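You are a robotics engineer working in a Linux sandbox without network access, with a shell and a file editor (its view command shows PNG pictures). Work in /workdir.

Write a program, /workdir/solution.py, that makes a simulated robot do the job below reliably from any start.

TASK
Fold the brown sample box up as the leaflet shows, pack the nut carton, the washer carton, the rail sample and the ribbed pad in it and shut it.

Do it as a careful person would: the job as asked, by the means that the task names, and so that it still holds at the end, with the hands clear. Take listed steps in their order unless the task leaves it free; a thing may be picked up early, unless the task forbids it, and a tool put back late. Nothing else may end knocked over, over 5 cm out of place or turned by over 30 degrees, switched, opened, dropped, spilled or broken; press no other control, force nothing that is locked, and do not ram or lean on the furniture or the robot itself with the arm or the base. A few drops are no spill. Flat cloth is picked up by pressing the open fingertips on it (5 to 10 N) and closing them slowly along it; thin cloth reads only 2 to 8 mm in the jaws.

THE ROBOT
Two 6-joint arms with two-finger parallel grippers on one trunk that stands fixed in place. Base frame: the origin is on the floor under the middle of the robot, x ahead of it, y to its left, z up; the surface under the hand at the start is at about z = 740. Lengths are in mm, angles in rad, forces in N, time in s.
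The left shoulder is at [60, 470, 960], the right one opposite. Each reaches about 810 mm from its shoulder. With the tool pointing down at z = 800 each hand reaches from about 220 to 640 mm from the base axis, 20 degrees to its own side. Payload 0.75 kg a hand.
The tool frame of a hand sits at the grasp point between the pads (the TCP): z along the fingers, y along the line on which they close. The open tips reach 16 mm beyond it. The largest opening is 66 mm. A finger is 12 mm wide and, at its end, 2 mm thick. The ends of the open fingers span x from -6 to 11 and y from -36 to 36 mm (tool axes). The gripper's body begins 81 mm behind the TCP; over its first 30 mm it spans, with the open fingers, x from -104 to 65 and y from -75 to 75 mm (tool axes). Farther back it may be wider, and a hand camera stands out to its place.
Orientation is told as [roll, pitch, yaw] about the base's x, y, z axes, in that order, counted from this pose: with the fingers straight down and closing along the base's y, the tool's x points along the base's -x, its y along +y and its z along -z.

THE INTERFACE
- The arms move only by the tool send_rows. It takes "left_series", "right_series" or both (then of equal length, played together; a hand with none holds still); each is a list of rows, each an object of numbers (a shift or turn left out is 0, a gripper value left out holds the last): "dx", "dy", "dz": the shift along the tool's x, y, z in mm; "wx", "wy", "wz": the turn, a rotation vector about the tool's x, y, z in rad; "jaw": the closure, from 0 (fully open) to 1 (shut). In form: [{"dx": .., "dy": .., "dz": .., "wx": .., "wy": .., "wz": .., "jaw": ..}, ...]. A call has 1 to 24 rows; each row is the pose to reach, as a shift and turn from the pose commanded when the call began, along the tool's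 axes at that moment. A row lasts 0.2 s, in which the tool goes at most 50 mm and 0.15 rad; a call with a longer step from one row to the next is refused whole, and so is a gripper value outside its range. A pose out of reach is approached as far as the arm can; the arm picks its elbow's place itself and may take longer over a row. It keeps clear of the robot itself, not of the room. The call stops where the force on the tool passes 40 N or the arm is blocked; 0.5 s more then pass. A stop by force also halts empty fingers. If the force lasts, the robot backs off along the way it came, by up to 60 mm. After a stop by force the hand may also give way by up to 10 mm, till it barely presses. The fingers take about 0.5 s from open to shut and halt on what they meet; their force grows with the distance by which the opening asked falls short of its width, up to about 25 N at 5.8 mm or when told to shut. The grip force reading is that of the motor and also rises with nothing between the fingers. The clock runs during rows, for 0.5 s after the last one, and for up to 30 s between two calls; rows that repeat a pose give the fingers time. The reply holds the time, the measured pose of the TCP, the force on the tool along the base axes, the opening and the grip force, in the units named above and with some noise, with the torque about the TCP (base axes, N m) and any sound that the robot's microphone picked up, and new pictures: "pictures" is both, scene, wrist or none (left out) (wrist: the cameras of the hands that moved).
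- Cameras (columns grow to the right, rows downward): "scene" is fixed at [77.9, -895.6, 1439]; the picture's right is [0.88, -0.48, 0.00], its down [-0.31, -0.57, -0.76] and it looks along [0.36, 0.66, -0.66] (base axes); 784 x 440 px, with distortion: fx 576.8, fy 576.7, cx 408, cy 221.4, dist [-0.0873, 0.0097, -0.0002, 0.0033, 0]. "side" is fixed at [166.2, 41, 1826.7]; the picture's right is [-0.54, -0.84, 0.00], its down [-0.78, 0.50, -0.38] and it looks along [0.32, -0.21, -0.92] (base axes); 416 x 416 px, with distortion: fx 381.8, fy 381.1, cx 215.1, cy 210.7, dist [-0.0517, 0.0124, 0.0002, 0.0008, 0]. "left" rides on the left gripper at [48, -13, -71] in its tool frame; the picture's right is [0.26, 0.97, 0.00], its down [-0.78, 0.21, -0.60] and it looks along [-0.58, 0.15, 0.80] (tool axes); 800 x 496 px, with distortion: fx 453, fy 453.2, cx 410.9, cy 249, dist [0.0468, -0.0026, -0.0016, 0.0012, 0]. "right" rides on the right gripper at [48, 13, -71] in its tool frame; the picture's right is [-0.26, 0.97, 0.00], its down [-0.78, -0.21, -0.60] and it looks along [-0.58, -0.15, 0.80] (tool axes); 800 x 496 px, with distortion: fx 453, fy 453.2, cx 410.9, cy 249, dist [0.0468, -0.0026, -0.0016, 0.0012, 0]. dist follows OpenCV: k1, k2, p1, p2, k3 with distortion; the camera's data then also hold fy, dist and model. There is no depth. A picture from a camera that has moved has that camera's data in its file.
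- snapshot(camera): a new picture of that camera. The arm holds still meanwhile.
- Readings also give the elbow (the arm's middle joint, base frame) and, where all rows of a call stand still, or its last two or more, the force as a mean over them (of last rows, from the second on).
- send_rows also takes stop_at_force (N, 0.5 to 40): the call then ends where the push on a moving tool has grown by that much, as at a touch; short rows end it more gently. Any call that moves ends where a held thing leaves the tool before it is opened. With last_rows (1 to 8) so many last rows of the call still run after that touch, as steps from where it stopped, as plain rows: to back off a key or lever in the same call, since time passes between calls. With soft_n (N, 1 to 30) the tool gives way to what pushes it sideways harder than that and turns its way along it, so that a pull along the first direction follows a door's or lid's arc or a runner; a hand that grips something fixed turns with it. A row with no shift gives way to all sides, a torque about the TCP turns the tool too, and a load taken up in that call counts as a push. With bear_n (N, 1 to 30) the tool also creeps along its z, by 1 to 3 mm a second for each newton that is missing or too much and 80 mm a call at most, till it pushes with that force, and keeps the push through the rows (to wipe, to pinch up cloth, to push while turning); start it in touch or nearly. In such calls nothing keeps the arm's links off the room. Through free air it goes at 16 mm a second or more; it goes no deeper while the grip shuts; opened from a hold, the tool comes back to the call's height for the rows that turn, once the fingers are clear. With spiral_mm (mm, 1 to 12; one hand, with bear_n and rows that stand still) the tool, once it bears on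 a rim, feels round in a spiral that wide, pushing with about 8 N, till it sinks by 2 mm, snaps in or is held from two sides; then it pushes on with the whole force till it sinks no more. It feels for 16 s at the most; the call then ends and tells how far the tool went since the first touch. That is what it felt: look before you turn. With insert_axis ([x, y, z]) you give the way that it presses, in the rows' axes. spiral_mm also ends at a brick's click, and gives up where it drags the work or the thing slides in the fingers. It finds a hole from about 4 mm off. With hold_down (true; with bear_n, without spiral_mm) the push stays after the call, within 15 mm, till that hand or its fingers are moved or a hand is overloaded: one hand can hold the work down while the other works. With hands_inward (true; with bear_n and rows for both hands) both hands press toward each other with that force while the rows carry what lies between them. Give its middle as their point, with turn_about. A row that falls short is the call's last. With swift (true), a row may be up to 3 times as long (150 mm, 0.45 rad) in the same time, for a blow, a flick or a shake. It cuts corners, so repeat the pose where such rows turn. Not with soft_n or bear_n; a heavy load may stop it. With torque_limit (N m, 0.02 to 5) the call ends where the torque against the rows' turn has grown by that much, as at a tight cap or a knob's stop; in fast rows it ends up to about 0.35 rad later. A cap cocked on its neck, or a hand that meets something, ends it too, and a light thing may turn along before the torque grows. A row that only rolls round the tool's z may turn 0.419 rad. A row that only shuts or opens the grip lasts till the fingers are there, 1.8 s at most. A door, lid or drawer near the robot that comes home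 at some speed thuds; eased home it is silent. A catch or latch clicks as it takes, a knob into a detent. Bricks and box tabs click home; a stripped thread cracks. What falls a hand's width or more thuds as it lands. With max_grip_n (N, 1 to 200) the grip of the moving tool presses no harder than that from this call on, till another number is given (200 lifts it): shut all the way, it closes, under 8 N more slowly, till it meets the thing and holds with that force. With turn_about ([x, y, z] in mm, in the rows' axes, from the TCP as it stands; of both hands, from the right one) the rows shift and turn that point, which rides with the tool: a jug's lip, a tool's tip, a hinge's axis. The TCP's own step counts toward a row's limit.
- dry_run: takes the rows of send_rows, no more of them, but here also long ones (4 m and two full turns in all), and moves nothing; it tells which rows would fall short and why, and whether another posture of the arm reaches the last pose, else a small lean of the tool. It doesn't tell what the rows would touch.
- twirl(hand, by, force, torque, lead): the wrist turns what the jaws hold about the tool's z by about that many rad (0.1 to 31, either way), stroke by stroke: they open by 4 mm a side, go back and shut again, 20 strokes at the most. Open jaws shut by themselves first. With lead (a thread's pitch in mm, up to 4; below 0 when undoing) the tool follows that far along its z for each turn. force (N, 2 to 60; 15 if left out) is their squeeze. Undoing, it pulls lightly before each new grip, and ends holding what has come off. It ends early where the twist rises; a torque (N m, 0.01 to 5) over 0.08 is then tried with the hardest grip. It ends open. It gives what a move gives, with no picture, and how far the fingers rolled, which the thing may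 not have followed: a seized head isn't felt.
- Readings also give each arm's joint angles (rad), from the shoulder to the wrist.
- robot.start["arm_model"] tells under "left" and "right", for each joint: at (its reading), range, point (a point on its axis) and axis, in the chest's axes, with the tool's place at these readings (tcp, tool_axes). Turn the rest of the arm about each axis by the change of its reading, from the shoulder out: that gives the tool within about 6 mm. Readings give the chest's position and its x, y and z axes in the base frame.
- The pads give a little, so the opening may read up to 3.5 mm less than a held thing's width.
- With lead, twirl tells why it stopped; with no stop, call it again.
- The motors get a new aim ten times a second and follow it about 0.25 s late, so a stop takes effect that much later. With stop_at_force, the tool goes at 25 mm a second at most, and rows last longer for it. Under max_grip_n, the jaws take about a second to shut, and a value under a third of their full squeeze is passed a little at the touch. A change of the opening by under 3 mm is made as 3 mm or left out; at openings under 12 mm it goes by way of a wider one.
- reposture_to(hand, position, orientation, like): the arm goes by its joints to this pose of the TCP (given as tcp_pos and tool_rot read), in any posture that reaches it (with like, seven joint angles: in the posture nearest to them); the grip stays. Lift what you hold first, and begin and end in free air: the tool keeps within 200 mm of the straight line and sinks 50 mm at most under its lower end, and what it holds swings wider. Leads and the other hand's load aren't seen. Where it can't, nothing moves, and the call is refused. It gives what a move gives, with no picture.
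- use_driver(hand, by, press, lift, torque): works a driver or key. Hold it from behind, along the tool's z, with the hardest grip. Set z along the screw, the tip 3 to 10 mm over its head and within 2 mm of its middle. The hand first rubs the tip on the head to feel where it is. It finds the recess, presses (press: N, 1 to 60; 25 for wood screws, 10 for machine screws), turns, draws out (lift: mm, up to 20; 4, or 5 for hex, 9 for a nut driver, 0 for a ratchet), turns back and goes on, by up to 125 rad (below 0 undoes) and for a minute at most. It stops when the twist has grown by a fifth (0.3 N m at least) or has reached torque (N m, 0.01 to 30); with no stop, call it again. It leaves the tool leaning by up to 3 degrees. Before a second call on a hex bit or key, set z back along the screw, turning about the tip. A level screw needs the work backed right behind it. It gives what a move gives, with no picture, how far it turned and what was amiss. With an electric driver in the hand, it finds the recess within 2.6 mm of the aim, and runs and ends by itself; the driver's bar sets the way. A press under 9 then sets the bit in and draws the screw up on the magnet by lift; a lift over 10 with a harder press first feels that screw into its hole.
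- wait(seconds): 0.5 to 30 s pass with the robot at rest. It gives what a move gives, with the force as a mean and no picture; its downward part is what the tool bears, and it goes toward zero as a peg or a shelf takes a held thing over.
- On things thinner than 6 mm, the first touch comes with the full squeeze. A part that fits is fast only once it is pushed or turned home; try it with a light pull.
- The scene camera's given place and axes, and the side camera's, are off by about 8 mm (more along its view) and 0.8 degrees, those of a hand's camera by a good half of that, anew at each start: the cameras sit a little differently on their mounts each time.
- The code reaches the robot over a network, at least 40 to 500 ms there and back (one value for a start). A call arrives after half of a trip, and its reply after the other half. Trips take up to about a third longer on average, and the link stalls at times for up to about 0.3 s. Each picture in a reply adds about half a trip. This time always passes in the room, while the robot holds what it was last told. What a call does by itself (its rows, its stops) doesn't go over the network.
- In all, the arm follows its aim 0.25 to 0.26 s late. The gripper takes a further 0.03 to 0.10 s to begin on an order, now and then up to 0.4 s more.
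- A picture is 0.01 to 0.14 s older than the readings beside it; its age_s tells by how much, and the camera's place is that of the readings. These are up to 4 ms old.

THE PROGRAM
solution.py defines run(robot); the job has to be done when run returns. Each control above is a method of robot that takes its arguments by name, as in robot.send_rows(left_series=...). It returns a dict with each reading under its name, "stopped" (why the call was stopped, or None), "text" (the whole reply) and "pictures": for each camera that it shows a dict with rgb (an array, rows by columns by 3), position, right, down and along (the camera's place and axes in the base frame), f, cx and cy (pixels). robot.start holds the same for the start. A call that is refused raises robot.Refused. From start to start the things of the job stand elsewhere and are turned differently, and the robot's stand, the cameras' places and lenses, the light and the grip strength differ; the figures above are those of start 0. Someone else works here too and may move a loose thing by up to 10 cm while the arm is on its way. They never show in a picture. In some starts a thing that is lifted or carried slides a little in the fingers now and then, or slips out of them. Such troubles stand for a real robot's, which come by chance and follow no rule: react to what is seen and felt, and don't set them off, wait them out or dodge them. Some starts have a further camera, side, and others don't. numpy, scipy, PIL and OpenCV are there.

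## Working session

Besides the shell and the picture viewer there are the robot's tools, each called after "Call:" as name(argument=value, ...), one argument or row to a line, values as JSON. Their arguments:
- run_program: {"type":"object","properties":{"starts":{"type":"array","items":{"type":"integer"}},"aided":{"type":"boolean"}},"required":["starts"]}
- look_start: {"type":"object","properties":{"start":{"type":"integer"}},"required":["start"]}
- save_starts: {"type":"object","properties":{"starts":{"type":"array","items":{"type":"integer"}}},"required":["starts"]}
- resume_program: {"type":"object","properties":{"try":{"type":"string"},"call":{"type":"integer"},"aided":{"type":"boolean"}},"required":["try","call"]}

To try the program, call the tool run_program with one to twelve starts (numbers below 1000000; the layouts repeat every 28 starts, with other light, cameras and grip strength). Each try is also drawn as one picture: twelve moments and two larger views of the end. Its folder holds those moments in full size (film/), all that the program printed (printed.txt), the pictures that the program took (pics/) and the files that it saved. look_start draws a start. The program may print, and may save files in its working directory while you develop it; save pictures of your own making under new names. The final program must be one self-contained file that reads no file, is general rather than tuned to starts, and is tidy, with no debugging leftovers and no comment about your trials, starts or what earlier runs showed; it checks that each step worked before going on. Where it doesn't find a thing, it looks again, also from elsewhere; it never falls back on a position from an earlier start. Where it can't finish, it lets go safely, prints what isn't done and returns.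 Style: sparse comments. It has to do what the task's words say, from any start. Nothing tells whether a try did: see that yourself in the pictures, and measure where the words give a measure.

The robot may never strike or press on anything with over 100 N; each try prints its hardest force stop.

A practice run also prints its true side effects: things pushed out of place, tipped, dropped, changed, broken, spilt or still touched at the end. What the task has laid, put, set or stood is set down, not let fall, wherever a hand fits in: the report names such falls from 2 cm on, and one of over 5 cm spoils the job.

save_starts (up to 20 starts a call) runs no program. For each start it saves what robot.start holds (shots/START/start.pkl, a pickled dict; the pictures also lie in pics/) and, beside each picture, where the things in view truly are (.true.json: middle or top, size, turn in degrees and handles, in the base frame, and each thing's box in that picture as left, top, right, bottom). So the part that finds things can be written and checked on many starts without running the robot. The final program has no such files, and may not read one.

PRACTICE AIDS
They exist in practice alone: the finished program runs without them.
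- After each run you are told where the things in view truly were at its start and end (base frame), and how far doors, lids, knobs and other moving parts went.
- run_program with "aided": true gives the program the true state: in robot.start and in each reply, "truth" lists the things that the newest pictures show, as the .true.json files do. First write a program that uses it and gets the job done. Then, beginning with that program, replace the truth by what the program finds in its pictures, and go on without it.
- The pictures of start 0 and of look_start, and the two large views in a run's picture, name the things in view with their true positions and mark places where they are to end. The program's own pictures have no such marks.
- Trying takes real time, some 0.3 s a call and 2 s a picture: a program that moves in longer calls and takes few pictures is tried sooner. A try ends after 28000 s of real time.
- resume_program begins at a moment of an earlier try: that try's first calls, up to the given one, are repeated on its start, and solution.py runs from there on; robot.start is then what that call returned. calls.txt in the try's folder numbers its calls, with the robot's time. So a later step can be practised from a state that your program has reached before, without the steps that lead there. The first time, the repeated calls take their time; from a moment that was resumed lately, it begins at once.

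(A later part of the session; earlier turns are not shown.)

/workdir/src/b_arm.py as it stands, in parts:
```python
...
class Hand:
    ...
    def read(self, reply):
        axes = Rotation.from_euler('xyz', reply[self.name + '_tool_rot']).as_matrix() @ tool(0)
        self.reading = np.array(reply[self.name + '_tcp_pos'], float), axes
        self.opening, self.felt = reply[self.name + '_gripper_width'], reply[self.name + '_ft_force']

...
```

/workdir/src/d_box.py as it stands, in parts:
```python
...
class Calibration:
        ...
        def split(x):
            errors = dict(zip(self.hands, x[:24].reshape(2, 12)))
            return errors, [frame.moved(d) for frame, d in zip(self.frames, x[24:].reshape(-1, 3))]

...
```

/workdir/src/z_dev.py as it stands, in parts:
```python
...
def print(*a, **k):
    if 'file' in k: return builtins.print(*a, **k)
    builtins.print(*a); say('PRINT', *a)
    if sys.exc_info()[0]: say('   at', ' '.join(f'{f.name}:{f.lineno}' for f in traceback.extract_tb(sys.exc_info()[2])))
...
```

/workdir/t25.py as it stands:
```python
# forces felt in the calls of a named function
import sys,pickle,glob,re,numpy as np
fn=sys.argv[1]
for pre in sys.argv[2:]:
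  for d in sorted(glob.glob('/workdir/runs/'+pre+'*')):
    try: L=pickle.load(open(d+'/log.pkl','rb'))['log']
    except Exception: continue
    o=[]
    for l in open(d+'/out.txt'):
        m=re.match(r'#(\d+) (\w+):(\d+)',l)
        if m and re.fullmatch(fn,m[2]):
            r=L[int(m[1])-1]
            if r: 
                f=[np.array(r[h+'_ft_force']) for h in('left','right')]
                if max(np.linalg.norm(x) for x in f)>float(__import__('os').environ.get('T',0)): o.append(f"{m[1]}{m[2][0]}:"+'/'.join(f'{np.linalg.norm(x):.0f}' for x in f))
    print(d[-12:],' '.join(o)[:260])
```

Call:
resume_program(
  try="077_start243",
  call=20,
  aided=true,
)

```text
start 243: the program ran to its end; ended at 164 s after 82 calls; force stops 0; side effects: none; picture: runs/081_start243/film.png
truly, at the start (base frame, mm): brown sample box middle [380.0, -118.0, 741.0], turned 159.0 degrees; nut carton middle [382.0, 148.0, 749.0], turned 35.0 degrees; brown sample box inside top [380.0, -119.0, 743.0], turned 159.0 degrees; washer carton middle [324.0, 278.0, 749.0], turned -137.0 degrees; rail sample middle [537.0, -373.0, 750.0], turned -65.0 degrees; ribbed pad middle [436.0, -452.0, 749.0], turned 69.0 degrees; brown sample box right front ear middle [304.0, 21.0, 741.0], turned to -0.0 degrees (shut 90.0, open 0.0); brown sample box inner wall middle [435.0, 27.0, 741.0], turned to 0.0 degrees (shut 90.0, open 0.0); brown sample box wall top middle [426.0, 2.0, 741.0], turned to -0.0 degrees (shut 90.0, open 0.0); brown sample box front wall middle [416.0, -24.0, 741.0], turned to -0.0 degrees (shut 90.0, open 0.0); brown sample box right side middle [267.0, -75.0, 741.0], turned to 0.0 degrees (shut 90.0, open 0.0); brown sample box left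 lid wing middle [413.0, -343.0, 741.0], turned to 0.0 degrees (shut 90.0, open 0.0); brown sample box left back ear middle [458.0, -254.0, 741.0], turned to 0.0 degrees (shut 90.0, open 0.0); brown sample box lid middle [311.0, -301.0, 741.0], turned to 0.0 degrees (shut 90.0, open 0.0); brown sample box left front ear middle [529.0, -65.0, 741.0], turned to -0.0 degrees (shut 90.0, open 0.0); brown sample box lid flap middle [279.0, -387.0, 741.0], turned to 0.0 degrees (shut 90.0, open 0.0)
truly, at the end (base frame, mm): brown sample box middle [394.0, 48.0, 742.0], turned -173.0 degrees; nut carton middle [409.0, 313.0, 749.0], turned 36.0 degrees; brown sample box inside top [394.0, 47.0, 743.0], turned -173.0 degrees; washer carton middle [301.0, 298.0, 749.0], turned -138.0 degrees; rail sample middle [537.0, -373.0, 750.0], turned -65.0 degrees; ribbed pad middle [436.0, -452.0, 749.0], turned 69.0 degrees; brown sample box front wall middle [382.0, 148.0, 742.0], turned to 0.0 degrees (shut 90.0, open 0.0); brown sample box wall top middle [379.0, 175.0, 742.0], turned to -0.1 degrees (shut 90.0, open 0.0); brown sample box lid flap middle [428.0, -237.0, 742.0], turned to 0.3 degrees (shut 90.0, open 0.0); brown sample box inner wall middle [376.0, 202.0, 741.0], turned to 0.1 degrees (shut 90.0, open 0.0); brown sample box lid middle [417.0, -147.0, 741.0], turned to 0.0 degrees (shut 90.0, open 0.0); brown sample box right side middle [274.0, 34.0, 742.0], turned to 0.1 degrees (shut 90.0, open 0.0); brown sample box right front ear middle [262.0, 136.0, 742.0], turned to 0.1 degrees (shut 90.0, open 0.0); brown sample box left side middle [514.0, 62.0, 742.0], turned to 0.0 degrees (shut 90.0, open 0.0); brown sample box left front ear middle [502.0, 164.0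, 742.0], turned to 0.1 degrees (shut 90.0, open 0.0); brown sample box back wall middle [406.0, -52.0, 742.0], turned to -0.0 degrees (shut 90.0, open 0.0)
truly, parts that move: brown sample box right front ear turns from 90 (shut) to 0 (open) degrees: -0 at the start, -0 to 0.1 on the way, 0.1 at the end; brown sample box inner wall turns from 90 (shut) to 0 (open) degrees: 0 at the start, 0 to 0.1 on the way, 0.1 at the end; brown sample box wall top turns from 90 (shut) to 0 (open) degrees: -0 at the start, -0.1 to -0 on the way, -0.1 at the end; brown sample box front wall turns from 90 (shut) to 0 (open) degrees: -0 at the start, -0 to -0 on the way, 0 at the end; brown sample box right side turns from 90 (shut) to 0 (open) degrees: 0 at the start, 0 to 0.1 on the way, 0.1 at the end; brown sample box left lid wing turns from 90 (shut) to 0 (open) degrees: 0 at the start, 0 to 0.1 on the way, 0.1 at the end; brown sample box left back ear turns from 90 (shut) to 0 (open) degrees: 0 at the start, 0 to 0.1 on the way, 0.1 at the end; brown sample box lid turns from 90 (shut) to 0 (open) degrees: 0 at the start, 0 to 0 on the way, 0 at the end
done 163.7
```

```bash
cd /workdir && grep "drag\|STOP\|truth box" runs/081_start243/out.txt | cut -c1-170; python3 - <<'EOF'
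import cv2, numpy as np,glob
print(open('/workdir/runs/076_start246/calls.txt').read().split('\n')[225:290])
print(sorted(x[-13:-4] for x in glob.glob('/workdir/runs/076_start246/pics/*.png'))[-34:])
EOF
```

```text
      truth box [380, -118, 741] 159/0, nut [382, 148, 749] 35/0, washer [324, 278, 749] -137/0, rail [537, -373, 750] -65/0, ribbed [436, -452, 749] 69/0
#45 drag:1308 t=73.6 l [442.  25.  14.] lag [ 0.4  1.4 -2.8] w10.2 | r [ 380. -324.   14.] lag [ 0.9 -0.7 -0.7] w9.9
      truth box [380, -118, 742] 159/0
#46 drag:1309 t=75.5 l [442.  25.   4.] lag [0.8 1.4 1.9] w10.2 | r [ 380. -324.    4.] lag [ 0.6 -1.2  1.9] w9.9
      truth box [385, 39, 742] -180/0
#49 drag:1314 t=82.4 l [381. 196.   4.] lag [-0.2  5.2  1.6] w10.2 | r [ 498. -138.    4.] lag [-1.5  8.5  3.1] w9.9
      truth box [385, 37, 742] -180/0
#50 drag:1316 t=84.7 l [381. 196.  19.] lag [-0.6  2.3 -0.9] w10.2 | r [ 498. -138.   19.] lag [3.2 0.1 1.1] w9.9
#58 drag:1308 t=95.6 l [391. 189.  14.] lag [ 1.2 -1.   1.2] w10.2 | r [ 399. -208.   14.] lag [ 1.1 -1.7 -3.7] w9.3
#59 drag:1309 t=97.5 l [391. 189.   4.] lag [ 0.9 -0.6  1.9] w10.5 | r [ 399. -208.    4.] lag [ 0.6 -0.9  0.6] w9.3
      truth box [394, 48, 742] -173/0
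#62 drag:1314 t=102.6 l [381. 196.   4.] lag [-0.3  1.7  1.8] w10.2 | r [ 436. -198.    4.] lag [ 4.8 -0.4  0.9] w9.6
#63 drag:1316 t=104.7 l [381. 196.  19.] lag [-1.4  2.   0.9] w10.2 | r [ 436. -198.   19.] lag [ 3.2 -0.2  0.2] w9.3
['226 587.6 s send_rows', '227 589.1 s send_rows', '228 591.0 s send_rows', '229 592.2 s send_rows', '230 592.5 s snapshot', '231 596.3 s send_rows', '232 598.4 s send_rows', '233 600.4 s send_rows', '234 601.7 s send_rows', '235 602.0 s snapshot', '236 604.8 s send_rows', '237 607.6 s send_rows', '238 611.3 s send_rows', '239 620.1 s wait', '240 623.5 s send_rows', '241 625.6 s send_rows', '242 625.9 s snapshot', '243 629.5 s send_rows', '244 631.4 s send_rows', '245 633.2 s send_rows', '246 638.9 s send_rows', '247 640.9 s send_rows', '248 642.3 s send_rows', '249 644.5 s send_rows', '250 644.8 s snapshot', '251 647.9 s send_rows', '252 650.8 s send_rows', '253 654.4 s send_rows', '254 663.2 s wait', '255 666.6 s send_rows', '256 668.8 s send_rows', '257 669.1 s snapshot', '258 674.0 s send_rows', '259 676.8 s send_rows', '260 679.2 s send_rows', '261 682.0 s send_rows', '262 685.9 s send_rows', '263 686.2 s snapshot', '264 691.9 s send_rows', '265 694.5 s send_rows', '266 699.3 s send_rows', '267 702.4 s send_rows', '268 708.1 s send_rows', '269 711.5 s send_rows', '270 712.8 s send_rows', '271 713.1 s snapshot', '272 717.1 s send_rows', '273 718.7 s send_rows', '274 723.8 s send_rows', '275 724.1 s snapshot', '276 726.1 s send_rows', '277 726.4 s snapshot', '278 727.7 s send_rows', '279 730.0 s send_rows', '280 730.3 s snapshot', '281 732.3 s send_rows', '282 732.6 s snapshot', '283 736.3 s send_rows', '284 739.0 s send_rows', '285 740.8 s send_rows', '286 742.1 s send_rows', '287 747.7 s send_rows', '288 749.5 s send_rows', '289 751.6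 s send_rows', '290 753.0 s send_rows']
['000_scene', '006_right', '010_right', '013_right', '017_right', '021_right', '024_right', '042_right', '048_right', '051_right', '055_right', '059_right', '071_right', '081_right', '091_right', '101_right', '110_right', '121_right', '132_right', '172_right', '181_right', '192_right', '208_right', '317_right', '344_right', '367_right', '370_right', '372_right', '385_right', '388_right', '390_right', '404_right', '406_right', '432_right']
```

```bash
cd /workdir; sed -n 183,232p runs/076_start246/calls.txt | tr '\n' ';'; echo; ls runs/076_start246/pics | grep png | tail -42 | tr '\n' ' '; echo; sed -n '/^STEP 5/,/^LOOK.*wing1/p' runs/077_start246/out.txt | cut -c1-150; T=22 python3 t25.py 'tip_back|press|bear_down|lift|bend|tip_forward' 077_start246
```

```text
183 476.3 s send_rows;184 477.9 s send_rows;185 481.7 s send_rows;186 482.0 s snapshot;187 485.9 s send_rows;188 491.7 s send_rows;189 494.3 s send_rows;190 496.2 s send_rows;191 498.2 s send_rows;192 500.0 s send_rows;193 501.3 s send_rows;194 501.6 s snapshot;195 507.1 s send_rows;196 509.2 s send_rows;197 511.8 s send_rows;198 517.4 s send_rows;199 520.3 s send_rows;200 525.9 s send_rows;201 527.4 s send_rows;202 531.6 s send_rows;203 531.9 s snapshot;204 537.5 s send_rows;205 543.2 s send_rows;206 544.6 s send_rows;207 546.8 s send_rows;208 552.1 s send_rows;209 554.1 s send_rows;210 555.7 s send_rows;211 556.9 s send_rows;212 557.3 s snapshot;213 560.1 s send_rows;214 562.0 s send_rows;215 564.4 s send_rows;216 570.0 s send_rows;217 571.8 s send_rows;218 574.1 s send_rows;219 575.4 s wait;220 577.5 s send_rows;221 578.5 s send_rows;222 580.5 s send_rows;223 581.8 s send_rows;224 583.8 s send_rows;225 585.8 s send_rows;226 587.6 s send_rows;227 589.1 s send_rows;228 591.0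 s send_rows;229 592.2 s send_rows;230 592.5 s snapshot;231 596.3 s send_rows;232 598.4 s send_rows;
071_right.png 081_right.png 091_right.png 101_right.png 110_right.png 121_right.png 132_right.png 141_left.png 152_left.png 163_left.png 172_right.png 181_right.png 192_right.png 208_right.png 216_left.png 225_left.png 234_left.png 244_left.png 254_left.png 273_left.png 278_left.png 286_left.png 294_left.png 302_left.png 308_left.png 317_right.png 321_left.png 323_left.png 327_left.png 329_left.png 344_right.png 349_left.png 351_left.png 367_right.png 370_right.png 372_right.png 385_right.png 388_right.png 390_right.png 404_right.png 406_right.png 432_right.png 
STEP 5 fold the back wall up 170
      truth box [414, -40, 741] -6/0
#171 rise:927 t=450.3 l [414. -11. 102.] lag [-0.8 -0.4 -0.6] w19.9
#172 rise:927 t=451.7 r [ 372. -200.  210.] lag [-0.5 -0.8  0.6] w65.9
#173 fold_back:1548 t=454.2 l [ 20. 240. 212.] lag [ 1.3 -0.2  0. ] w65.7 | r [  0.   0. 131.] lag [-0.9 -2.1 -2.3] w40.1
#174 hold:1355 t=456.8 r [  0. 150.  13.] lag [-1.8  0.6 -2. ] w58.0
      truth box [414, -40, 742] -6/0
#175 press:1359 t=458.9 r [  0. 150.   6.] lag [-0.8  2.3  1.4] w58.0
#176 bear_down:931 t=460.7 r [426. 109.   6.] lag [-0.8  2.1  1. ] w58.0
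#177 look:1008 t=462.0 l [ 20. 240. 212.] lag [ 0.7 -0.   1.9] w65.7
LOOK 178 [409.8 -43.2] -6.6 
#179 lift:1372 t=466.8 l [  0. 313.  10.] lag [-0.1 -2.6  0.1] w65.7
#180 touch:935 t=468.6 l [ -0. 311.   0.] lag [ 0.8 -2.7 -0.2] w65.7
#181 lift:1374 t=470.4 l [ -0. 307.  -2.] lag [ 1.9 -0.1  1.9] w66.1 | r [ -1. 153.   6.] lag [-1.1  2.6  1.1] w57.8
      truth lid flap=43
#182 lift:1377 t=473.9 l [ -0. 298.  25.] lag [ 1.8 -1.   3. ] w65.9
      truth lid flap=18
#183 lift:1378 t=475.5 l [  0. 314.  22.] lag [ 0.4 -2.9  0.7] w65.7 | r [ -1. 153.   6.] lag [-1.1  1.9  0.9] w57.8
#184 rise:927 t=477.1 l [442. 236.  70.] lag [-1.2 -2.   0.1] w65.7
#185 look:1008 t=480.9 l [ 20. 240. 212.] lag [-0.8 -0.3  0.8] w65.7
LOOK 186 [409.7 -43.6] -6.6 flap=20/18?
      truth box [415, -39, 742] -6/0
#187 rise:927 t=485.1 r [426. 109. 103.] lag [-1.9  0.5 -1.2] w58.0
#189 fold_back:1554 t=493.4 r [  0. -10. 131.] lag [0.2 0.5 0.9] w58.0
#190 hold:1355 t=495.2 r [  0. -15.  11.] lag [-0.4  1.2  1.7] w50.2
      truth box [415, -39, 741] -6/0
#191 press:1359 t=497.4 r [  0. -15.   4.] lag [-0.3  1.   0.1] w50.2
#192 bear_down:931 t=499.3 r [408. -58.   4.] lag [-0.1  1.2 -0.2] w50.2
#193 look:1008 t=500.5 l [ 20. 240. 212.] lag [ 1.1 -0.6  5.9] w65.7
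LOOK 194 [410.4 -42.5] -6.7 
#195 raise_lid:1533 t=506.4 l [  0. 319.  13.] lag [-0.2 -3.7 -1.3] w65.7
      truth box [415, -40, 741] -6/0
#196 touch:935 t=508.6 l [  0. 317.   1.] lag [-0.9 -1.7  0.4] w64.8
      truth lid flap=22, lid=3
#197 raise_lid:1536 t=511.2 l [  0. 262.   7.] lag [ 0.9  1.5 -1.5] w65.9 | r [ -1. -16.   4.] lag [-0.3  1.1 -0.1] w50.2
      truth lid flap=19, lid=12, back wall=64
      truth lid=16, back wall=90
#199 raise_lid:1539 t=519.7 l [ -0.  41. 170.] lag [ 0.1  0.7 -2.2] w65.9 | r [ -1. -16.   4.] lag [-0.3  0.9 -0.2] w50.2
      truth back wall=36
#201 raise_lid:1541 t=526.8 l [  0. 330. 226.] lag [-0.9 -0.1 -2. ] w65.7
#202 look:1008 t=531.0 l [ 20. 240. 212.] lag [-0.7 -0.8 -0.8] w65.7
LOOK 203 [410.1 -43.7] -6.6 back wall=37/36? lid=0/16?
STEP 6 turn the wings and the flap in 203
      truth box [414, -40, 741] -6/0, lid=1
#204 rise:927 t=537.0 r [408. -58. 171.] lag [ 0.  -1.5 -1.8] w50.2
#206 fold_wings:1605 t=544.1 l [ 20. 240. 212.] lag [ 1.1 -0.2 -0.9] w65.7 | r [  0. -10. 191.] lag [ 0.5 -0.8 -2.8] w50.2
#207 tip_back:1571 t=546.4 r [ -0. 105.  93.] lag [-0.1 -1.6 -1.1] w50.2
      truth box [416, -29, 780] -6/30, back wall=31
#208 tip_back:1573 t=551.6 r [  0. 157.  13.] lag [ 1.5 -1.6 -1.5] w50.2
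      truth box [417, -27, 781] -6/31
#209 press:1359 t=553.6 r [  0. 158.   6.] lag [ 3.  -0.1  1.3] w50.2
#210 bear_down:931 t=555.5 r [428. 113.   6.] lag [ 3.  -0.2  0.9] w50.2
#211 look:1008 t=556.7 l [ 20. 240. 212.] lag [ 0.8 -0.4 -1. ] w65.7
LOOK 212 [410.9 -41.3] -6.7 back wall=0/31
#213 lift:1372 t=559.9 l [138. 182.  12.] lag [-0.1 -1.4 -1.5] w65.7
#214 touch:935 t=561.7 l [136. 182.   2.] lag [ 0.7 -1.4 -0.8] w65.9
      truth right lid wing=6
#215 lift:1374 t=563.4 l [132. 182.   1.] lag [-0.3 -2.2  4.3] w66.1 | r [ -1. 156.   6.] lag [ 4.4 -1.4  1. ] w52.8
      truth right lid wing=66
#216 lift:1377 t=569.0 l [113. 182.  36.] lag [-3.7 -1.9  2.3] w65.9
      truth right lid wing=31, inner wall=98
#217 lift:1378 t=570.8 l [139. 182.  31.] lag [-0.2 -0.4 -2.1] w65.7 | r [ -1. 156.   6.] lag [ 2.9 -0.5  1. ] w50.2
#218 rise:927 t=572.3 l [537. 127.  72.] lag [ 1.1 -0.7 -0.1] w65.7
#219 look:1008 t=574.5 l [ 60. 210. 222.] lag [ 0.5  1.6 -1.6] w65.7
LOOK 220 [411.2 -41. ] -6.6 back wall=0/31 wing1=34/31?
077_start246 54b:22/8 59l:28/33 60l:24/19 61l:22/19 65b:22/10 69b:22/14 74l:24/25 75l:25/9 76l:23/13 82b:21/23 139l:22/4 141l:26/25 142l:25/9 143l:22/11 181l:25/22 182l:12/22 183l:12/23 192b:4/22 210b:2/25 213l:4/23 215l:32/27 216l:20/25 221b:6/22 225b:7/22 230l:26/29 231l
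```

```bash
cd /workdir; ls; wc -l src/*.py; awk 'length>120' src/[a-y]_*.py; cat final.sh; diff -r src_bak9 src | head -200
```

```text
__pycache__
ang.py
build.sh
cal.pkl
col.py
colstat.py
core.py
cover.py
cs.sh
dbg1.py
dev.py
drift.py
e1.py
ev.sh
exp.py
exp_a.py
exp_b.py
exp_d.py
exp_r.py
exp_s.py
exp_t.py
fake.py
fake2.py
fakephys.py
final.sh
fitcal.py
fitcal2.py
fitcal3.py
fitfing.py
fitout.py
fk_all.sh
fk_sum.py
fl.py
forces.py
fs.sh
geo0.py
kf2.py
kfit.py
kin.py
lag.py
lag2.py
lag3.py
last.png
last.sh
lay.py
lf.py
lib0.py
lib1.py
lib2.py
lk.sh
log.pkl
mont.py
mv.py
out.sh
out.txt
pics
resume.py
runs
scan1.py
sh.sh
shots
show.py
solution.py
src
src_bak1
src_bak2
src_bak3
src_bak4
src_bak5
src_bak6
src_bak7
src_bak8
src_bak9
start0
t1.py
t10.py
t11.py
t12.py
t13.py
t14.py
t15.py
t16.py
t17.py
t18.py
t19.py
t2.py
t20.py
t21.py
t22.py
t23.py
t24.py
t25.py
t26.py
t27.py
t28.py
t29.py
t3.py
t30.py
t4.py
t5.py
t6.py
t7.py
t8.py
t9.py
util.py
v
vis.py
vis2.py
x1.py
   96 src/a_geom.py
  232 src/b_arm.py
  165 src/c_see.py
  217 src/d_box.py
  152 src/e_items.py
  493 src/f_job.py
  373 src/g_fold.py
   87 src/z_dev.py
   23 src/zz_exp.py
 1838 total
cat /workdir/src/[a-y]_*.py > /workdir/solution.py; python3 -m py_compile /workdir/solution.py
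diff -r src_bak9/b_arm.py src/b_arm.py
47,48c47,48
<     def infer_command(self):
<         """A blocked arm may drop its command without telling; where it rests in free air shows the new one."""
---
>     def infer_command(self, trust):
>         """The commanded pose is never told, and stops change it; where the arm rests in free air shows it."""
50c50
<         self.sent, self.aim = self.forward(q - self.lag(self.links(q)[0][3])), self.tip()
---
>         self.sent = between(self.sent, self.forward(q - self.lag(self.links(q)[0][3])), trust)
85a86,88
>     def radius(self, points):
>         return norm((points - self.shoulder)[..., :2], axis=-1)
> 
105c108
<         load = norm((wrist - self.shoulder)[:2]) / 500
---
>         load = self.radius(wrist) / 500
154c157
<     return a[0] + t * (b[0] - a[0]), a[1] @ turn(t * turn_vector(a[1].T @ b[1])), b[2]
---
>     return a[0] + t * (b[0] - a[0]), a[1] @ turn(t * turn_vector(a[1].T @ b[1])), *b[2:]
225a229
>         hand.infer_command(0.25)
diff -r src_bak9/f_job.py src/f_job.py
71,73c71,73
<     def bear_down(self, hands, force):
<         """Make up the pressure of hands that touch, going by what they feel."""
<         self.arms.move(TABLE, {hand: [Way(force=hand.force - (force - hand.felt[2]) * Z)] for hand in hands})
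---
>     def bear_down(self, hand, force):
>         """Make up the pressure of a hand that touches, going by what it feels."""
>         self.arms.move(TABLE, {hand: [Way(force=hand.force - (force - hand.felt[2]) * Z)]})
322c322
<         reach = norm((spots - hand.shoulder)[:, :2], axis=1)
---
>         reach = hand.radius(spots)
436,438c436,437
<             spot = max(((u, v, CARD) for u, v in spots[hand]),
<                        key=lambda p: min(frames[0].point(p)[0], frames[-1].point(p)[0], edge))
<             track = np.array([TABLE.local(frame.point(spot)) for frame in frames])
---
>             tracks = [np.array([TABLE.local(frame.point((u, v, CARD))) for frame in frames]) for u, v in spots[hand]]
>             track = max(tracks, key=lambda p: min(p[0, 0], p[-1, 0], edge) + 0.5 * min(hand.radius(p[0]), 340))
449c448,450
<         self.bear_down(touch, 16)
---
>         for hand in touch:
>             # Close to its shoulder the arm is stiff, and would press too hard once it moves.
>             self.bear_down(hand, min(hand.radius(hand.aim[0]) / 24, 16))
452c453
<                        step=40, hold=2)
---
>                        step=20, hold=2)
diff -r src_bak9/g_fold.py src/g_fold.py
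10c10
<         self.bear_down([hand], 25)
---
>         self.bear_down(hand, 25)
281c281
<         self.bear_down([fore], 14)
---
>         self.bear_down(fore, 14)
330c330
<             self.bear_down([self.holder], 18)
---
>             self.bear_down(self.holder, 18)
339c339,340
<                 hand.infer_command()
---
>                 hand.infer_command(1)
>                 hand.aim = hand.tip()
340a342
>             hand.infer_command(0.5)
```

```bash
cd /workdir; cp -r src src_bak10; cat src/a_geom.py src/b_arm.py
```

```text
"""Fold the sample box from its flat blank, pack the four samples and shut the lid.

Box frame: origin in the middle of the floor, u across the box, v toward the lid, z up
from the table. Lengths are in mm, forces in N; leans and hinge angles are in degrees.
"""
import re
from collections import namedtuple
from contextlib import suppress
from functools import partial
from itertools import product

import cv2
import numpy as np
from numpy.linalg import norm
from scipy.optimize import least_squares
from scipy.spatial import ConvexHull
from scipy.spatial.transform import Rotation

TABLE_Z = 740.0
U, V, Z = np.eye(3)
NO_FORCE = np.zeros(3)


class Trouble(Exception):
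    """A step could not be carried out."""


# ---------------------------------------------------------------- geometry

def turn(vector):
    return Rotation.from_rotvec(vector).as_matrix()


def turn_vector(matrix):
    return Rotation.from_matrix(matrix).as_rotvec()


def unit(vectors):
    return vectors / (norm(vectors, axis=-1, keepdims=True) + 1e-9)


def wrap(angle, period=2 * np.pi):
    return (angle + period / 2) % period - period / 2


def heading(degrees, first, second):
    return np.cos(np.radians(degrees)) * first + np.sin(np.radians(degrees)) * second


def climb(score, start, steps):
    """Coordinate search for the maximum of score."""
    x, best = np.array(start, float), score(start)
    for scale in (1, 0.5, 0.25, 0.1, 0.05):
        moves = np.vstack([np.diag(steps), -np.diag(steps)]) * scale
        for _ in range(12):
            scores = [score(x + move) for move in moves]
            if max(scores) <= best:
                break
            x, best = x + moves[np.argmax(scores)], max(scores)
    return x


def tool(yaw, lean_u=0, lean_v=0):
    """Tool axes with the fingers down and the wrist leaning toward +u and +v."""
    yaw, lean_u, lean_v = np.radians([yaw, lean_u, lean_v])
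    return turn(lean_u * V) @ turn(-lean_v * U) @ turn(yaw * Z) @ np.diag([-1.0, 1, -1])


class Frame:
    """A frame on the table; flip = -1 mirrors it, so that the hands can trade roles."""

    def __init__(self, x=0.0, y=0.0, yaw=0.0, flip=1):
        self.pose, self.flip = np.array([x, y, yaw]), flip
        self.origin = np.array([x, y, TABLE_Z])
        self.axes = turn(yaw * Z) * [1, flip, 1]

    def point(self, p):
        return self.origin + np.asarray(p, float) @ self.axes.T

    def local(self, p):
        return (p - self.origin) @ self.axes

    def tool(self, axes):
        return self.axes @ axes * [1, self.flip, 1]

    def moved(self, change):
        return Frame(*(self.pose + change), self.flip)

    def gap(self, other):
        change = other.pose - self.pose
        return np.array([*change[:2], wrap(change[2])])


TABLE = Frame()


# ---------------------------------------------------------------- arms

UPPER_ARM = np.array([59.6, 0, 300])
FOREARM = 300.0
WRIST_TO_TCP = 200.0
TIP = np.array([2.6, 0, 16.0])
REACH = 586.0
OPEN = 66.0
JOINT_LOW = np.array([-3.0, -1.8, 0.32, -3.0, -1.8, -3.03])
JOINT_HIGH = np.array([3.0, 1.21, 3.08, 3.0, 2.18, 3.03])
JOINT_STIFFNESS = np.array([60, 330, 380, 22, 70, 8.0])
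ROW_KEYS = ('dx', 'dy', 'dz', 'wx', 'wy', 'wz', 'jaw')

# A waypoint: place of the tip, tool axes, opening, force to apply, and the finger whose tip
# is meant (+1, -1, or 0 for the middle). What is left out stays as it was.
Way = namedtuple('Way', 'at axes width force finger', defaults=[None] * 5)


class Hand:
    """One arm: its kinematics, its calibration and what it was last told."""

    def __init__(self, name, start):
        self.name, self.side = name, 1 if name == 'right' else -1
        self.shoulder = np.array([60, -470 * self.side, 960.0])
        self.offsets, self.mount_error = np.zeros(6), np.zeros(6)
        self.slack = np.zeros(6)
        self.mate, self.green = None, None
        self.read(start)
        self.finger = 0
        self.rest()
        picture, (tcp, axes) = start['pictures'][name], self.reading
        self.mount = (np.asarray(picture['position']) - tcp) @ axes, axes.T @ camera_axes(picture)

    def read(self, reply):
        axes = Rotation.from_euler('xyz', reply[self.name + '_tool_rot']).as_matrix() @ tool(0)
        self.reading = np.array(reply[self.name + '_tcp_pos'], float), axes
        self.opening, self.felt = reply[self.name + '_gripper_width'], reply[self.name + '_ft_force']

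    def rest(self):
        """Take the measured pose as the commanded one, as the robot does after a stop."""
        self.sent, self.aim, self.force = self.reading, self.tip(), NO_FORCE
        self.width = np.clip(self.opening, 0, OPEN)

    def astray(self):
        return norm(self.tip()[0] - self.aim[0])

    def infer_command(self, trust):
        """The commanded pose is never told, and stops change it; where the arm rests in free air shows it."""
        q = self.inverse(*self.reading)
        self.sent = between(self.sent, self.forward(q - self.lag(self.links(q)[0][3])), trust)

    def links(self, q):
        """A point on each joint's axis, these axes, and the tool's axes."""
        s = self.side
        base = turn(s * q[0] * Z)
        elbow = self.shoulder + base @ turn(q[1] * V) @ UPPER_ARM
        forearm = base @ turn((q[1] + q[2]) * V)
        wrist = elbow + FOREARM * forearm[:, 2]
        rolled = forearm @ turn(s * q[3] * Z)
        axes = rolled @ turn(q[4] * V) @ turn(s * q[5] * Z)
        pivots = [self.shoulder, self.shoulder, elbow, wrist, wrist, wrist]
        spins = [s * Z, base[:, 1], base[:, 1], s * forearm[:, 2], rolled[:, 1], s * axes[:, 2]]
        return np.array(pivots), np.array(spins), axes

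    def forward(self, q):
        pivots, _, axes = self.links(q)
        return pivots[3] + WRIST_TO_TCP * axes[:, 2], axes

    def inverse(self, tcp, axes):
        arm = tcp - WRIST_TO_TCP * axes[:, 2] - self.shoulder
        upper, crook = norm(UPPER_ARM), np.arctan2(UPPER_ARM[0], UPPER_ARM[2])
        bend = np.arccos(np.clip((arm @ arm - upper ** 2 - FOREARM ** 2) / (2 * upper * FOREARM), -1, 1))
        pitch = (np.arctan2(norm(arm[:2]), arm[2]) - crook
                 - np.arctan2(FOREARM * np.sin(bend), upper + FOREARM * np.cos(bend)))
        swing, s = np.arctan2(arm[1], arm[0]), self.side
        m = (turn(swing * Z) @ turn((pitch + bend + crook) * V)).T @ axes
        return np.array([s * swing, pitch, bend + crook, s * np.arctan2(m[1, 2], m[0, 2]),
                         np.arccos(np.clip(m[2, 2], -1, 1)), s * np.arctan2(m[2, 1], -m[2, 0])])

    def joints(self, tip, axes):
        return self.inverse(tip - axes @ TIP, axes)

    def arm(self, tip, axes):
        return tip - axes @ (TIP + WRIST_TO_TCP * Z) - self.shoulder

    def radius(self, points):
        return norm((points - self.shoulder)[..., :2], axis=-1)

    def lean_in(self, tip, axes):
        """Lean the tool toward the shoulder as far as it takes to reach the point."""
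        for _ in range(60):
            arm = self.arm(tip, axes)
            if norm(arm) <= REACH:
                return axes
            axes = turn(0.01 * unit(np.cross(axes[:, 2], arm))) @ axes
        raise Trouble(f'the {self.name} hand cannot reach {tip.round()}')

    def tip(self):
        tcp, axes = self.forward(self.inverse(*self.reading) + self.offsets)
        return tcp + axes @ TIP, axes

    def camera(self, q, offsets, mount_error):
        tcp, axes = self.forward(q + offsets)
        return tcp + axes @ (self.mount[0] + mount_error[:3]), axes @ turn(mount_error[3:]) @ self.mount[1]

    def lag(self, wrist):
        """How far the joints rest from their command; the shoulder's share grows with the reach."""
        load = self.radius(wrist) / 500
        friction = np.array([0.0015, 0.016 * load, 0.006, 0.002, 0.003, 0.003])
        return [0, 0.025 * load - 0.017, -0.001, 0, 0.002, 0] - friction * self.slack

    def plan(self, frame, ways, step, twist):
        """Rows through the waypoints, with friction, sag and the wanted force fed forward."""
        rows = []
        for way in ways:
            (p0, r0), w0, f0 = self.aim, self.width, self.force
            finger = self.finger if way.finger is None else way.finger * frame.flip
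            r1 = r0 if way.axes is None else frame.tool(way.axes)
            w1 = w0 if way.width is None else way.width
            f1 = f0 if way.force is None else frame.axes @ way.force
            p1 = p0
            if way.at is not None:
                p1 = frame.point(way.at) - r1[:, 1] * finger * w1 / 2 + tip_rise(r1, finger) * Z
            r1 = self.lean_in(p1, r1)
            q0, q1, swing = self.joints(p0, r0), self.joints(p1, r1), turn_vector(r0.T @ r1)
            far = norm(swing) > 0.8 or norm(p1 - p0) > 150
            count = int(np.ceil(max(norm(p1 - p0) / step, norm(swing) / twist, norm(f1 - f0) / 3,
                                    abs(w1 - w0) / 25, far * abs(q1 - q0).max() / twist, 1)))
            last = q0
            for t in np.arange(1, count + 1) / count:
                p, w = p0 + t * (p1 - p0), w0 + t * (w1 - w0)
                r = self.lean_in(p, self.forward(q0 + t * (q1 - q0))[1] if far else r0 @ turn(t * swing))
                q = self.joints(p, r)
                self.slack, last = np.clip(self.slack + (q - last) / 0.002, -1, 1), q
                pivots, spins, _ = self.links(q)
                torque = np.cross(spins, p + r[:, 1] * finger * w / 2 - pivots) @ (f0 + t * (f1 - f0)) / 1000
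                q = q - self.offsets
                if (q < JOINT_LOW).any() or (q > JOINT_HIGH).any():
                    raise Trouble(f'the {self.name} arm would pass a joint limit')
                q = np.clip(q - self.lag(pivots[3]) + torque / JOINT_STIFFNESS, JOINT_LOW, JOINT_HIGH)
                rows.append((*self.forward(q), 1 - w / OPEN))
            self.aim, self.width, self.force, self.finger = (p1, r1), w1, f1, finger
        return rows


def tip_rise(axes, finger):
    """How far the lowest corner of a leaning fingertip lies under its middle."""
    across = max(axes[2, 2] - 2 * finger * axes[2, 1], 0) if finger else 2 * abs(axes[2, 1])
    return 4.3 * abs(axes[2, 0]) + across


def camera_axes(picture):
    return np.array([picture['right'], picture['down'], picture['along']], float).T


def between(a, b, t):
    return a[0] + t * (b[0] - a[0]), a[1] @ turn(t * turn_vector(a[1].T @ b[1])), *b[2:]


class Arms:
    """Plays waypoints on both arms and takes pictures with their cameras."""

    def __init__(self, robot):
        self.robot = robot
        self.left, self.right = self.hands = Hand('left', robot.start), Hand('right', robot.start)
        self.left.mate, self.right.mate = self.right, self.left
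        self.clicks = 0

    def move(self, frame, paths, step=30, twist=0.12, hold=0, carrying=False, **options):
        paths = {hand: paths.get(hand, [Way()]) for hand in self.hands if hand in paths or hand.force.any()}
        saved = {hand: dict(vars(hand)) for hand in paths}
        try:
            rows = {hand: hand.plan(frame, ways, step, twist) for hand, ways in paths.items()}
        except Trouble:
            for hand, state in saved.items():
                vars(hand).update(state)
            raise
        count = max(map(len, rows.values())) + hold
        rows = [{hand: own[min(k, len(own) - 1)] for hand, own in rows.items()} for k in range(count)]
        while rows:
            rows = self.subdivide(rows)
            stop = self.send(rows[:24], options)
            if not stop:
                rows = rows[24:]
            elif 'held thing' in stop and not carrying:
                for hand in self.hands:
                    hand.sent = hand.reading
                row = re.search(r'row (\d+)', stop)
                rows = rows[min(int(row[1]) if row else 24, len(rows), 24) - 1:]
            else:
                for hand in self.hands:
                    hand.rest()
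                raise Trouble(stop)

    @staticmethod
    def subdivide(rows):
        result, last = [], {hand: hand.sent for hand in rows[0]}
        for row in rows:
            parts = 1 + int(max(max(norm(row[h][0] - last[h][0]) / 48,
                                    norm(turn_vector(last[h][1].T @ row[h][1])) / 0.145) for h in row))
            result += [{h: between(last[h], row[h], (k + 1) / parts) for h in row} for k in range(parts)]
            last = row
        return result

    def send(self, rows, options):
        series = {}
        for hand in rows[0]:
            tcp, axes = hand.sent
            series[hand.name + '_series'] = [
                dict(zip(ROW_KEYS, map(float, [*(p - tcp) @ axes, *turn_vector(axes.T @ r), jaw])))
                for p, r, jaw in (row[hand] for row in rows)]
        reply = self.robot.send_rows(**series, **options)
        for hand in rows[0]:
            hand.sent = rows[-1][hand][:2]
        self.hear(reply)
        return reply['stopped']

    def wait(self, seconds):
        self.hear(self.robot.wait(seconds=seconds))

    def hear(self, reply):
        self.clicks += reply['text'].count('click')
        for hand in self.hands:
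            hand.read(reply)

    def view(self, hand):
        if hand.astray() > 16:
            raise Trouble(f'the {hand.name} hand is not where it was sent')
        hand.infer_command(0.25)
        return View(hand, self.robot.snapshot(camera=hand.name)['pictures'][hand.name])
```

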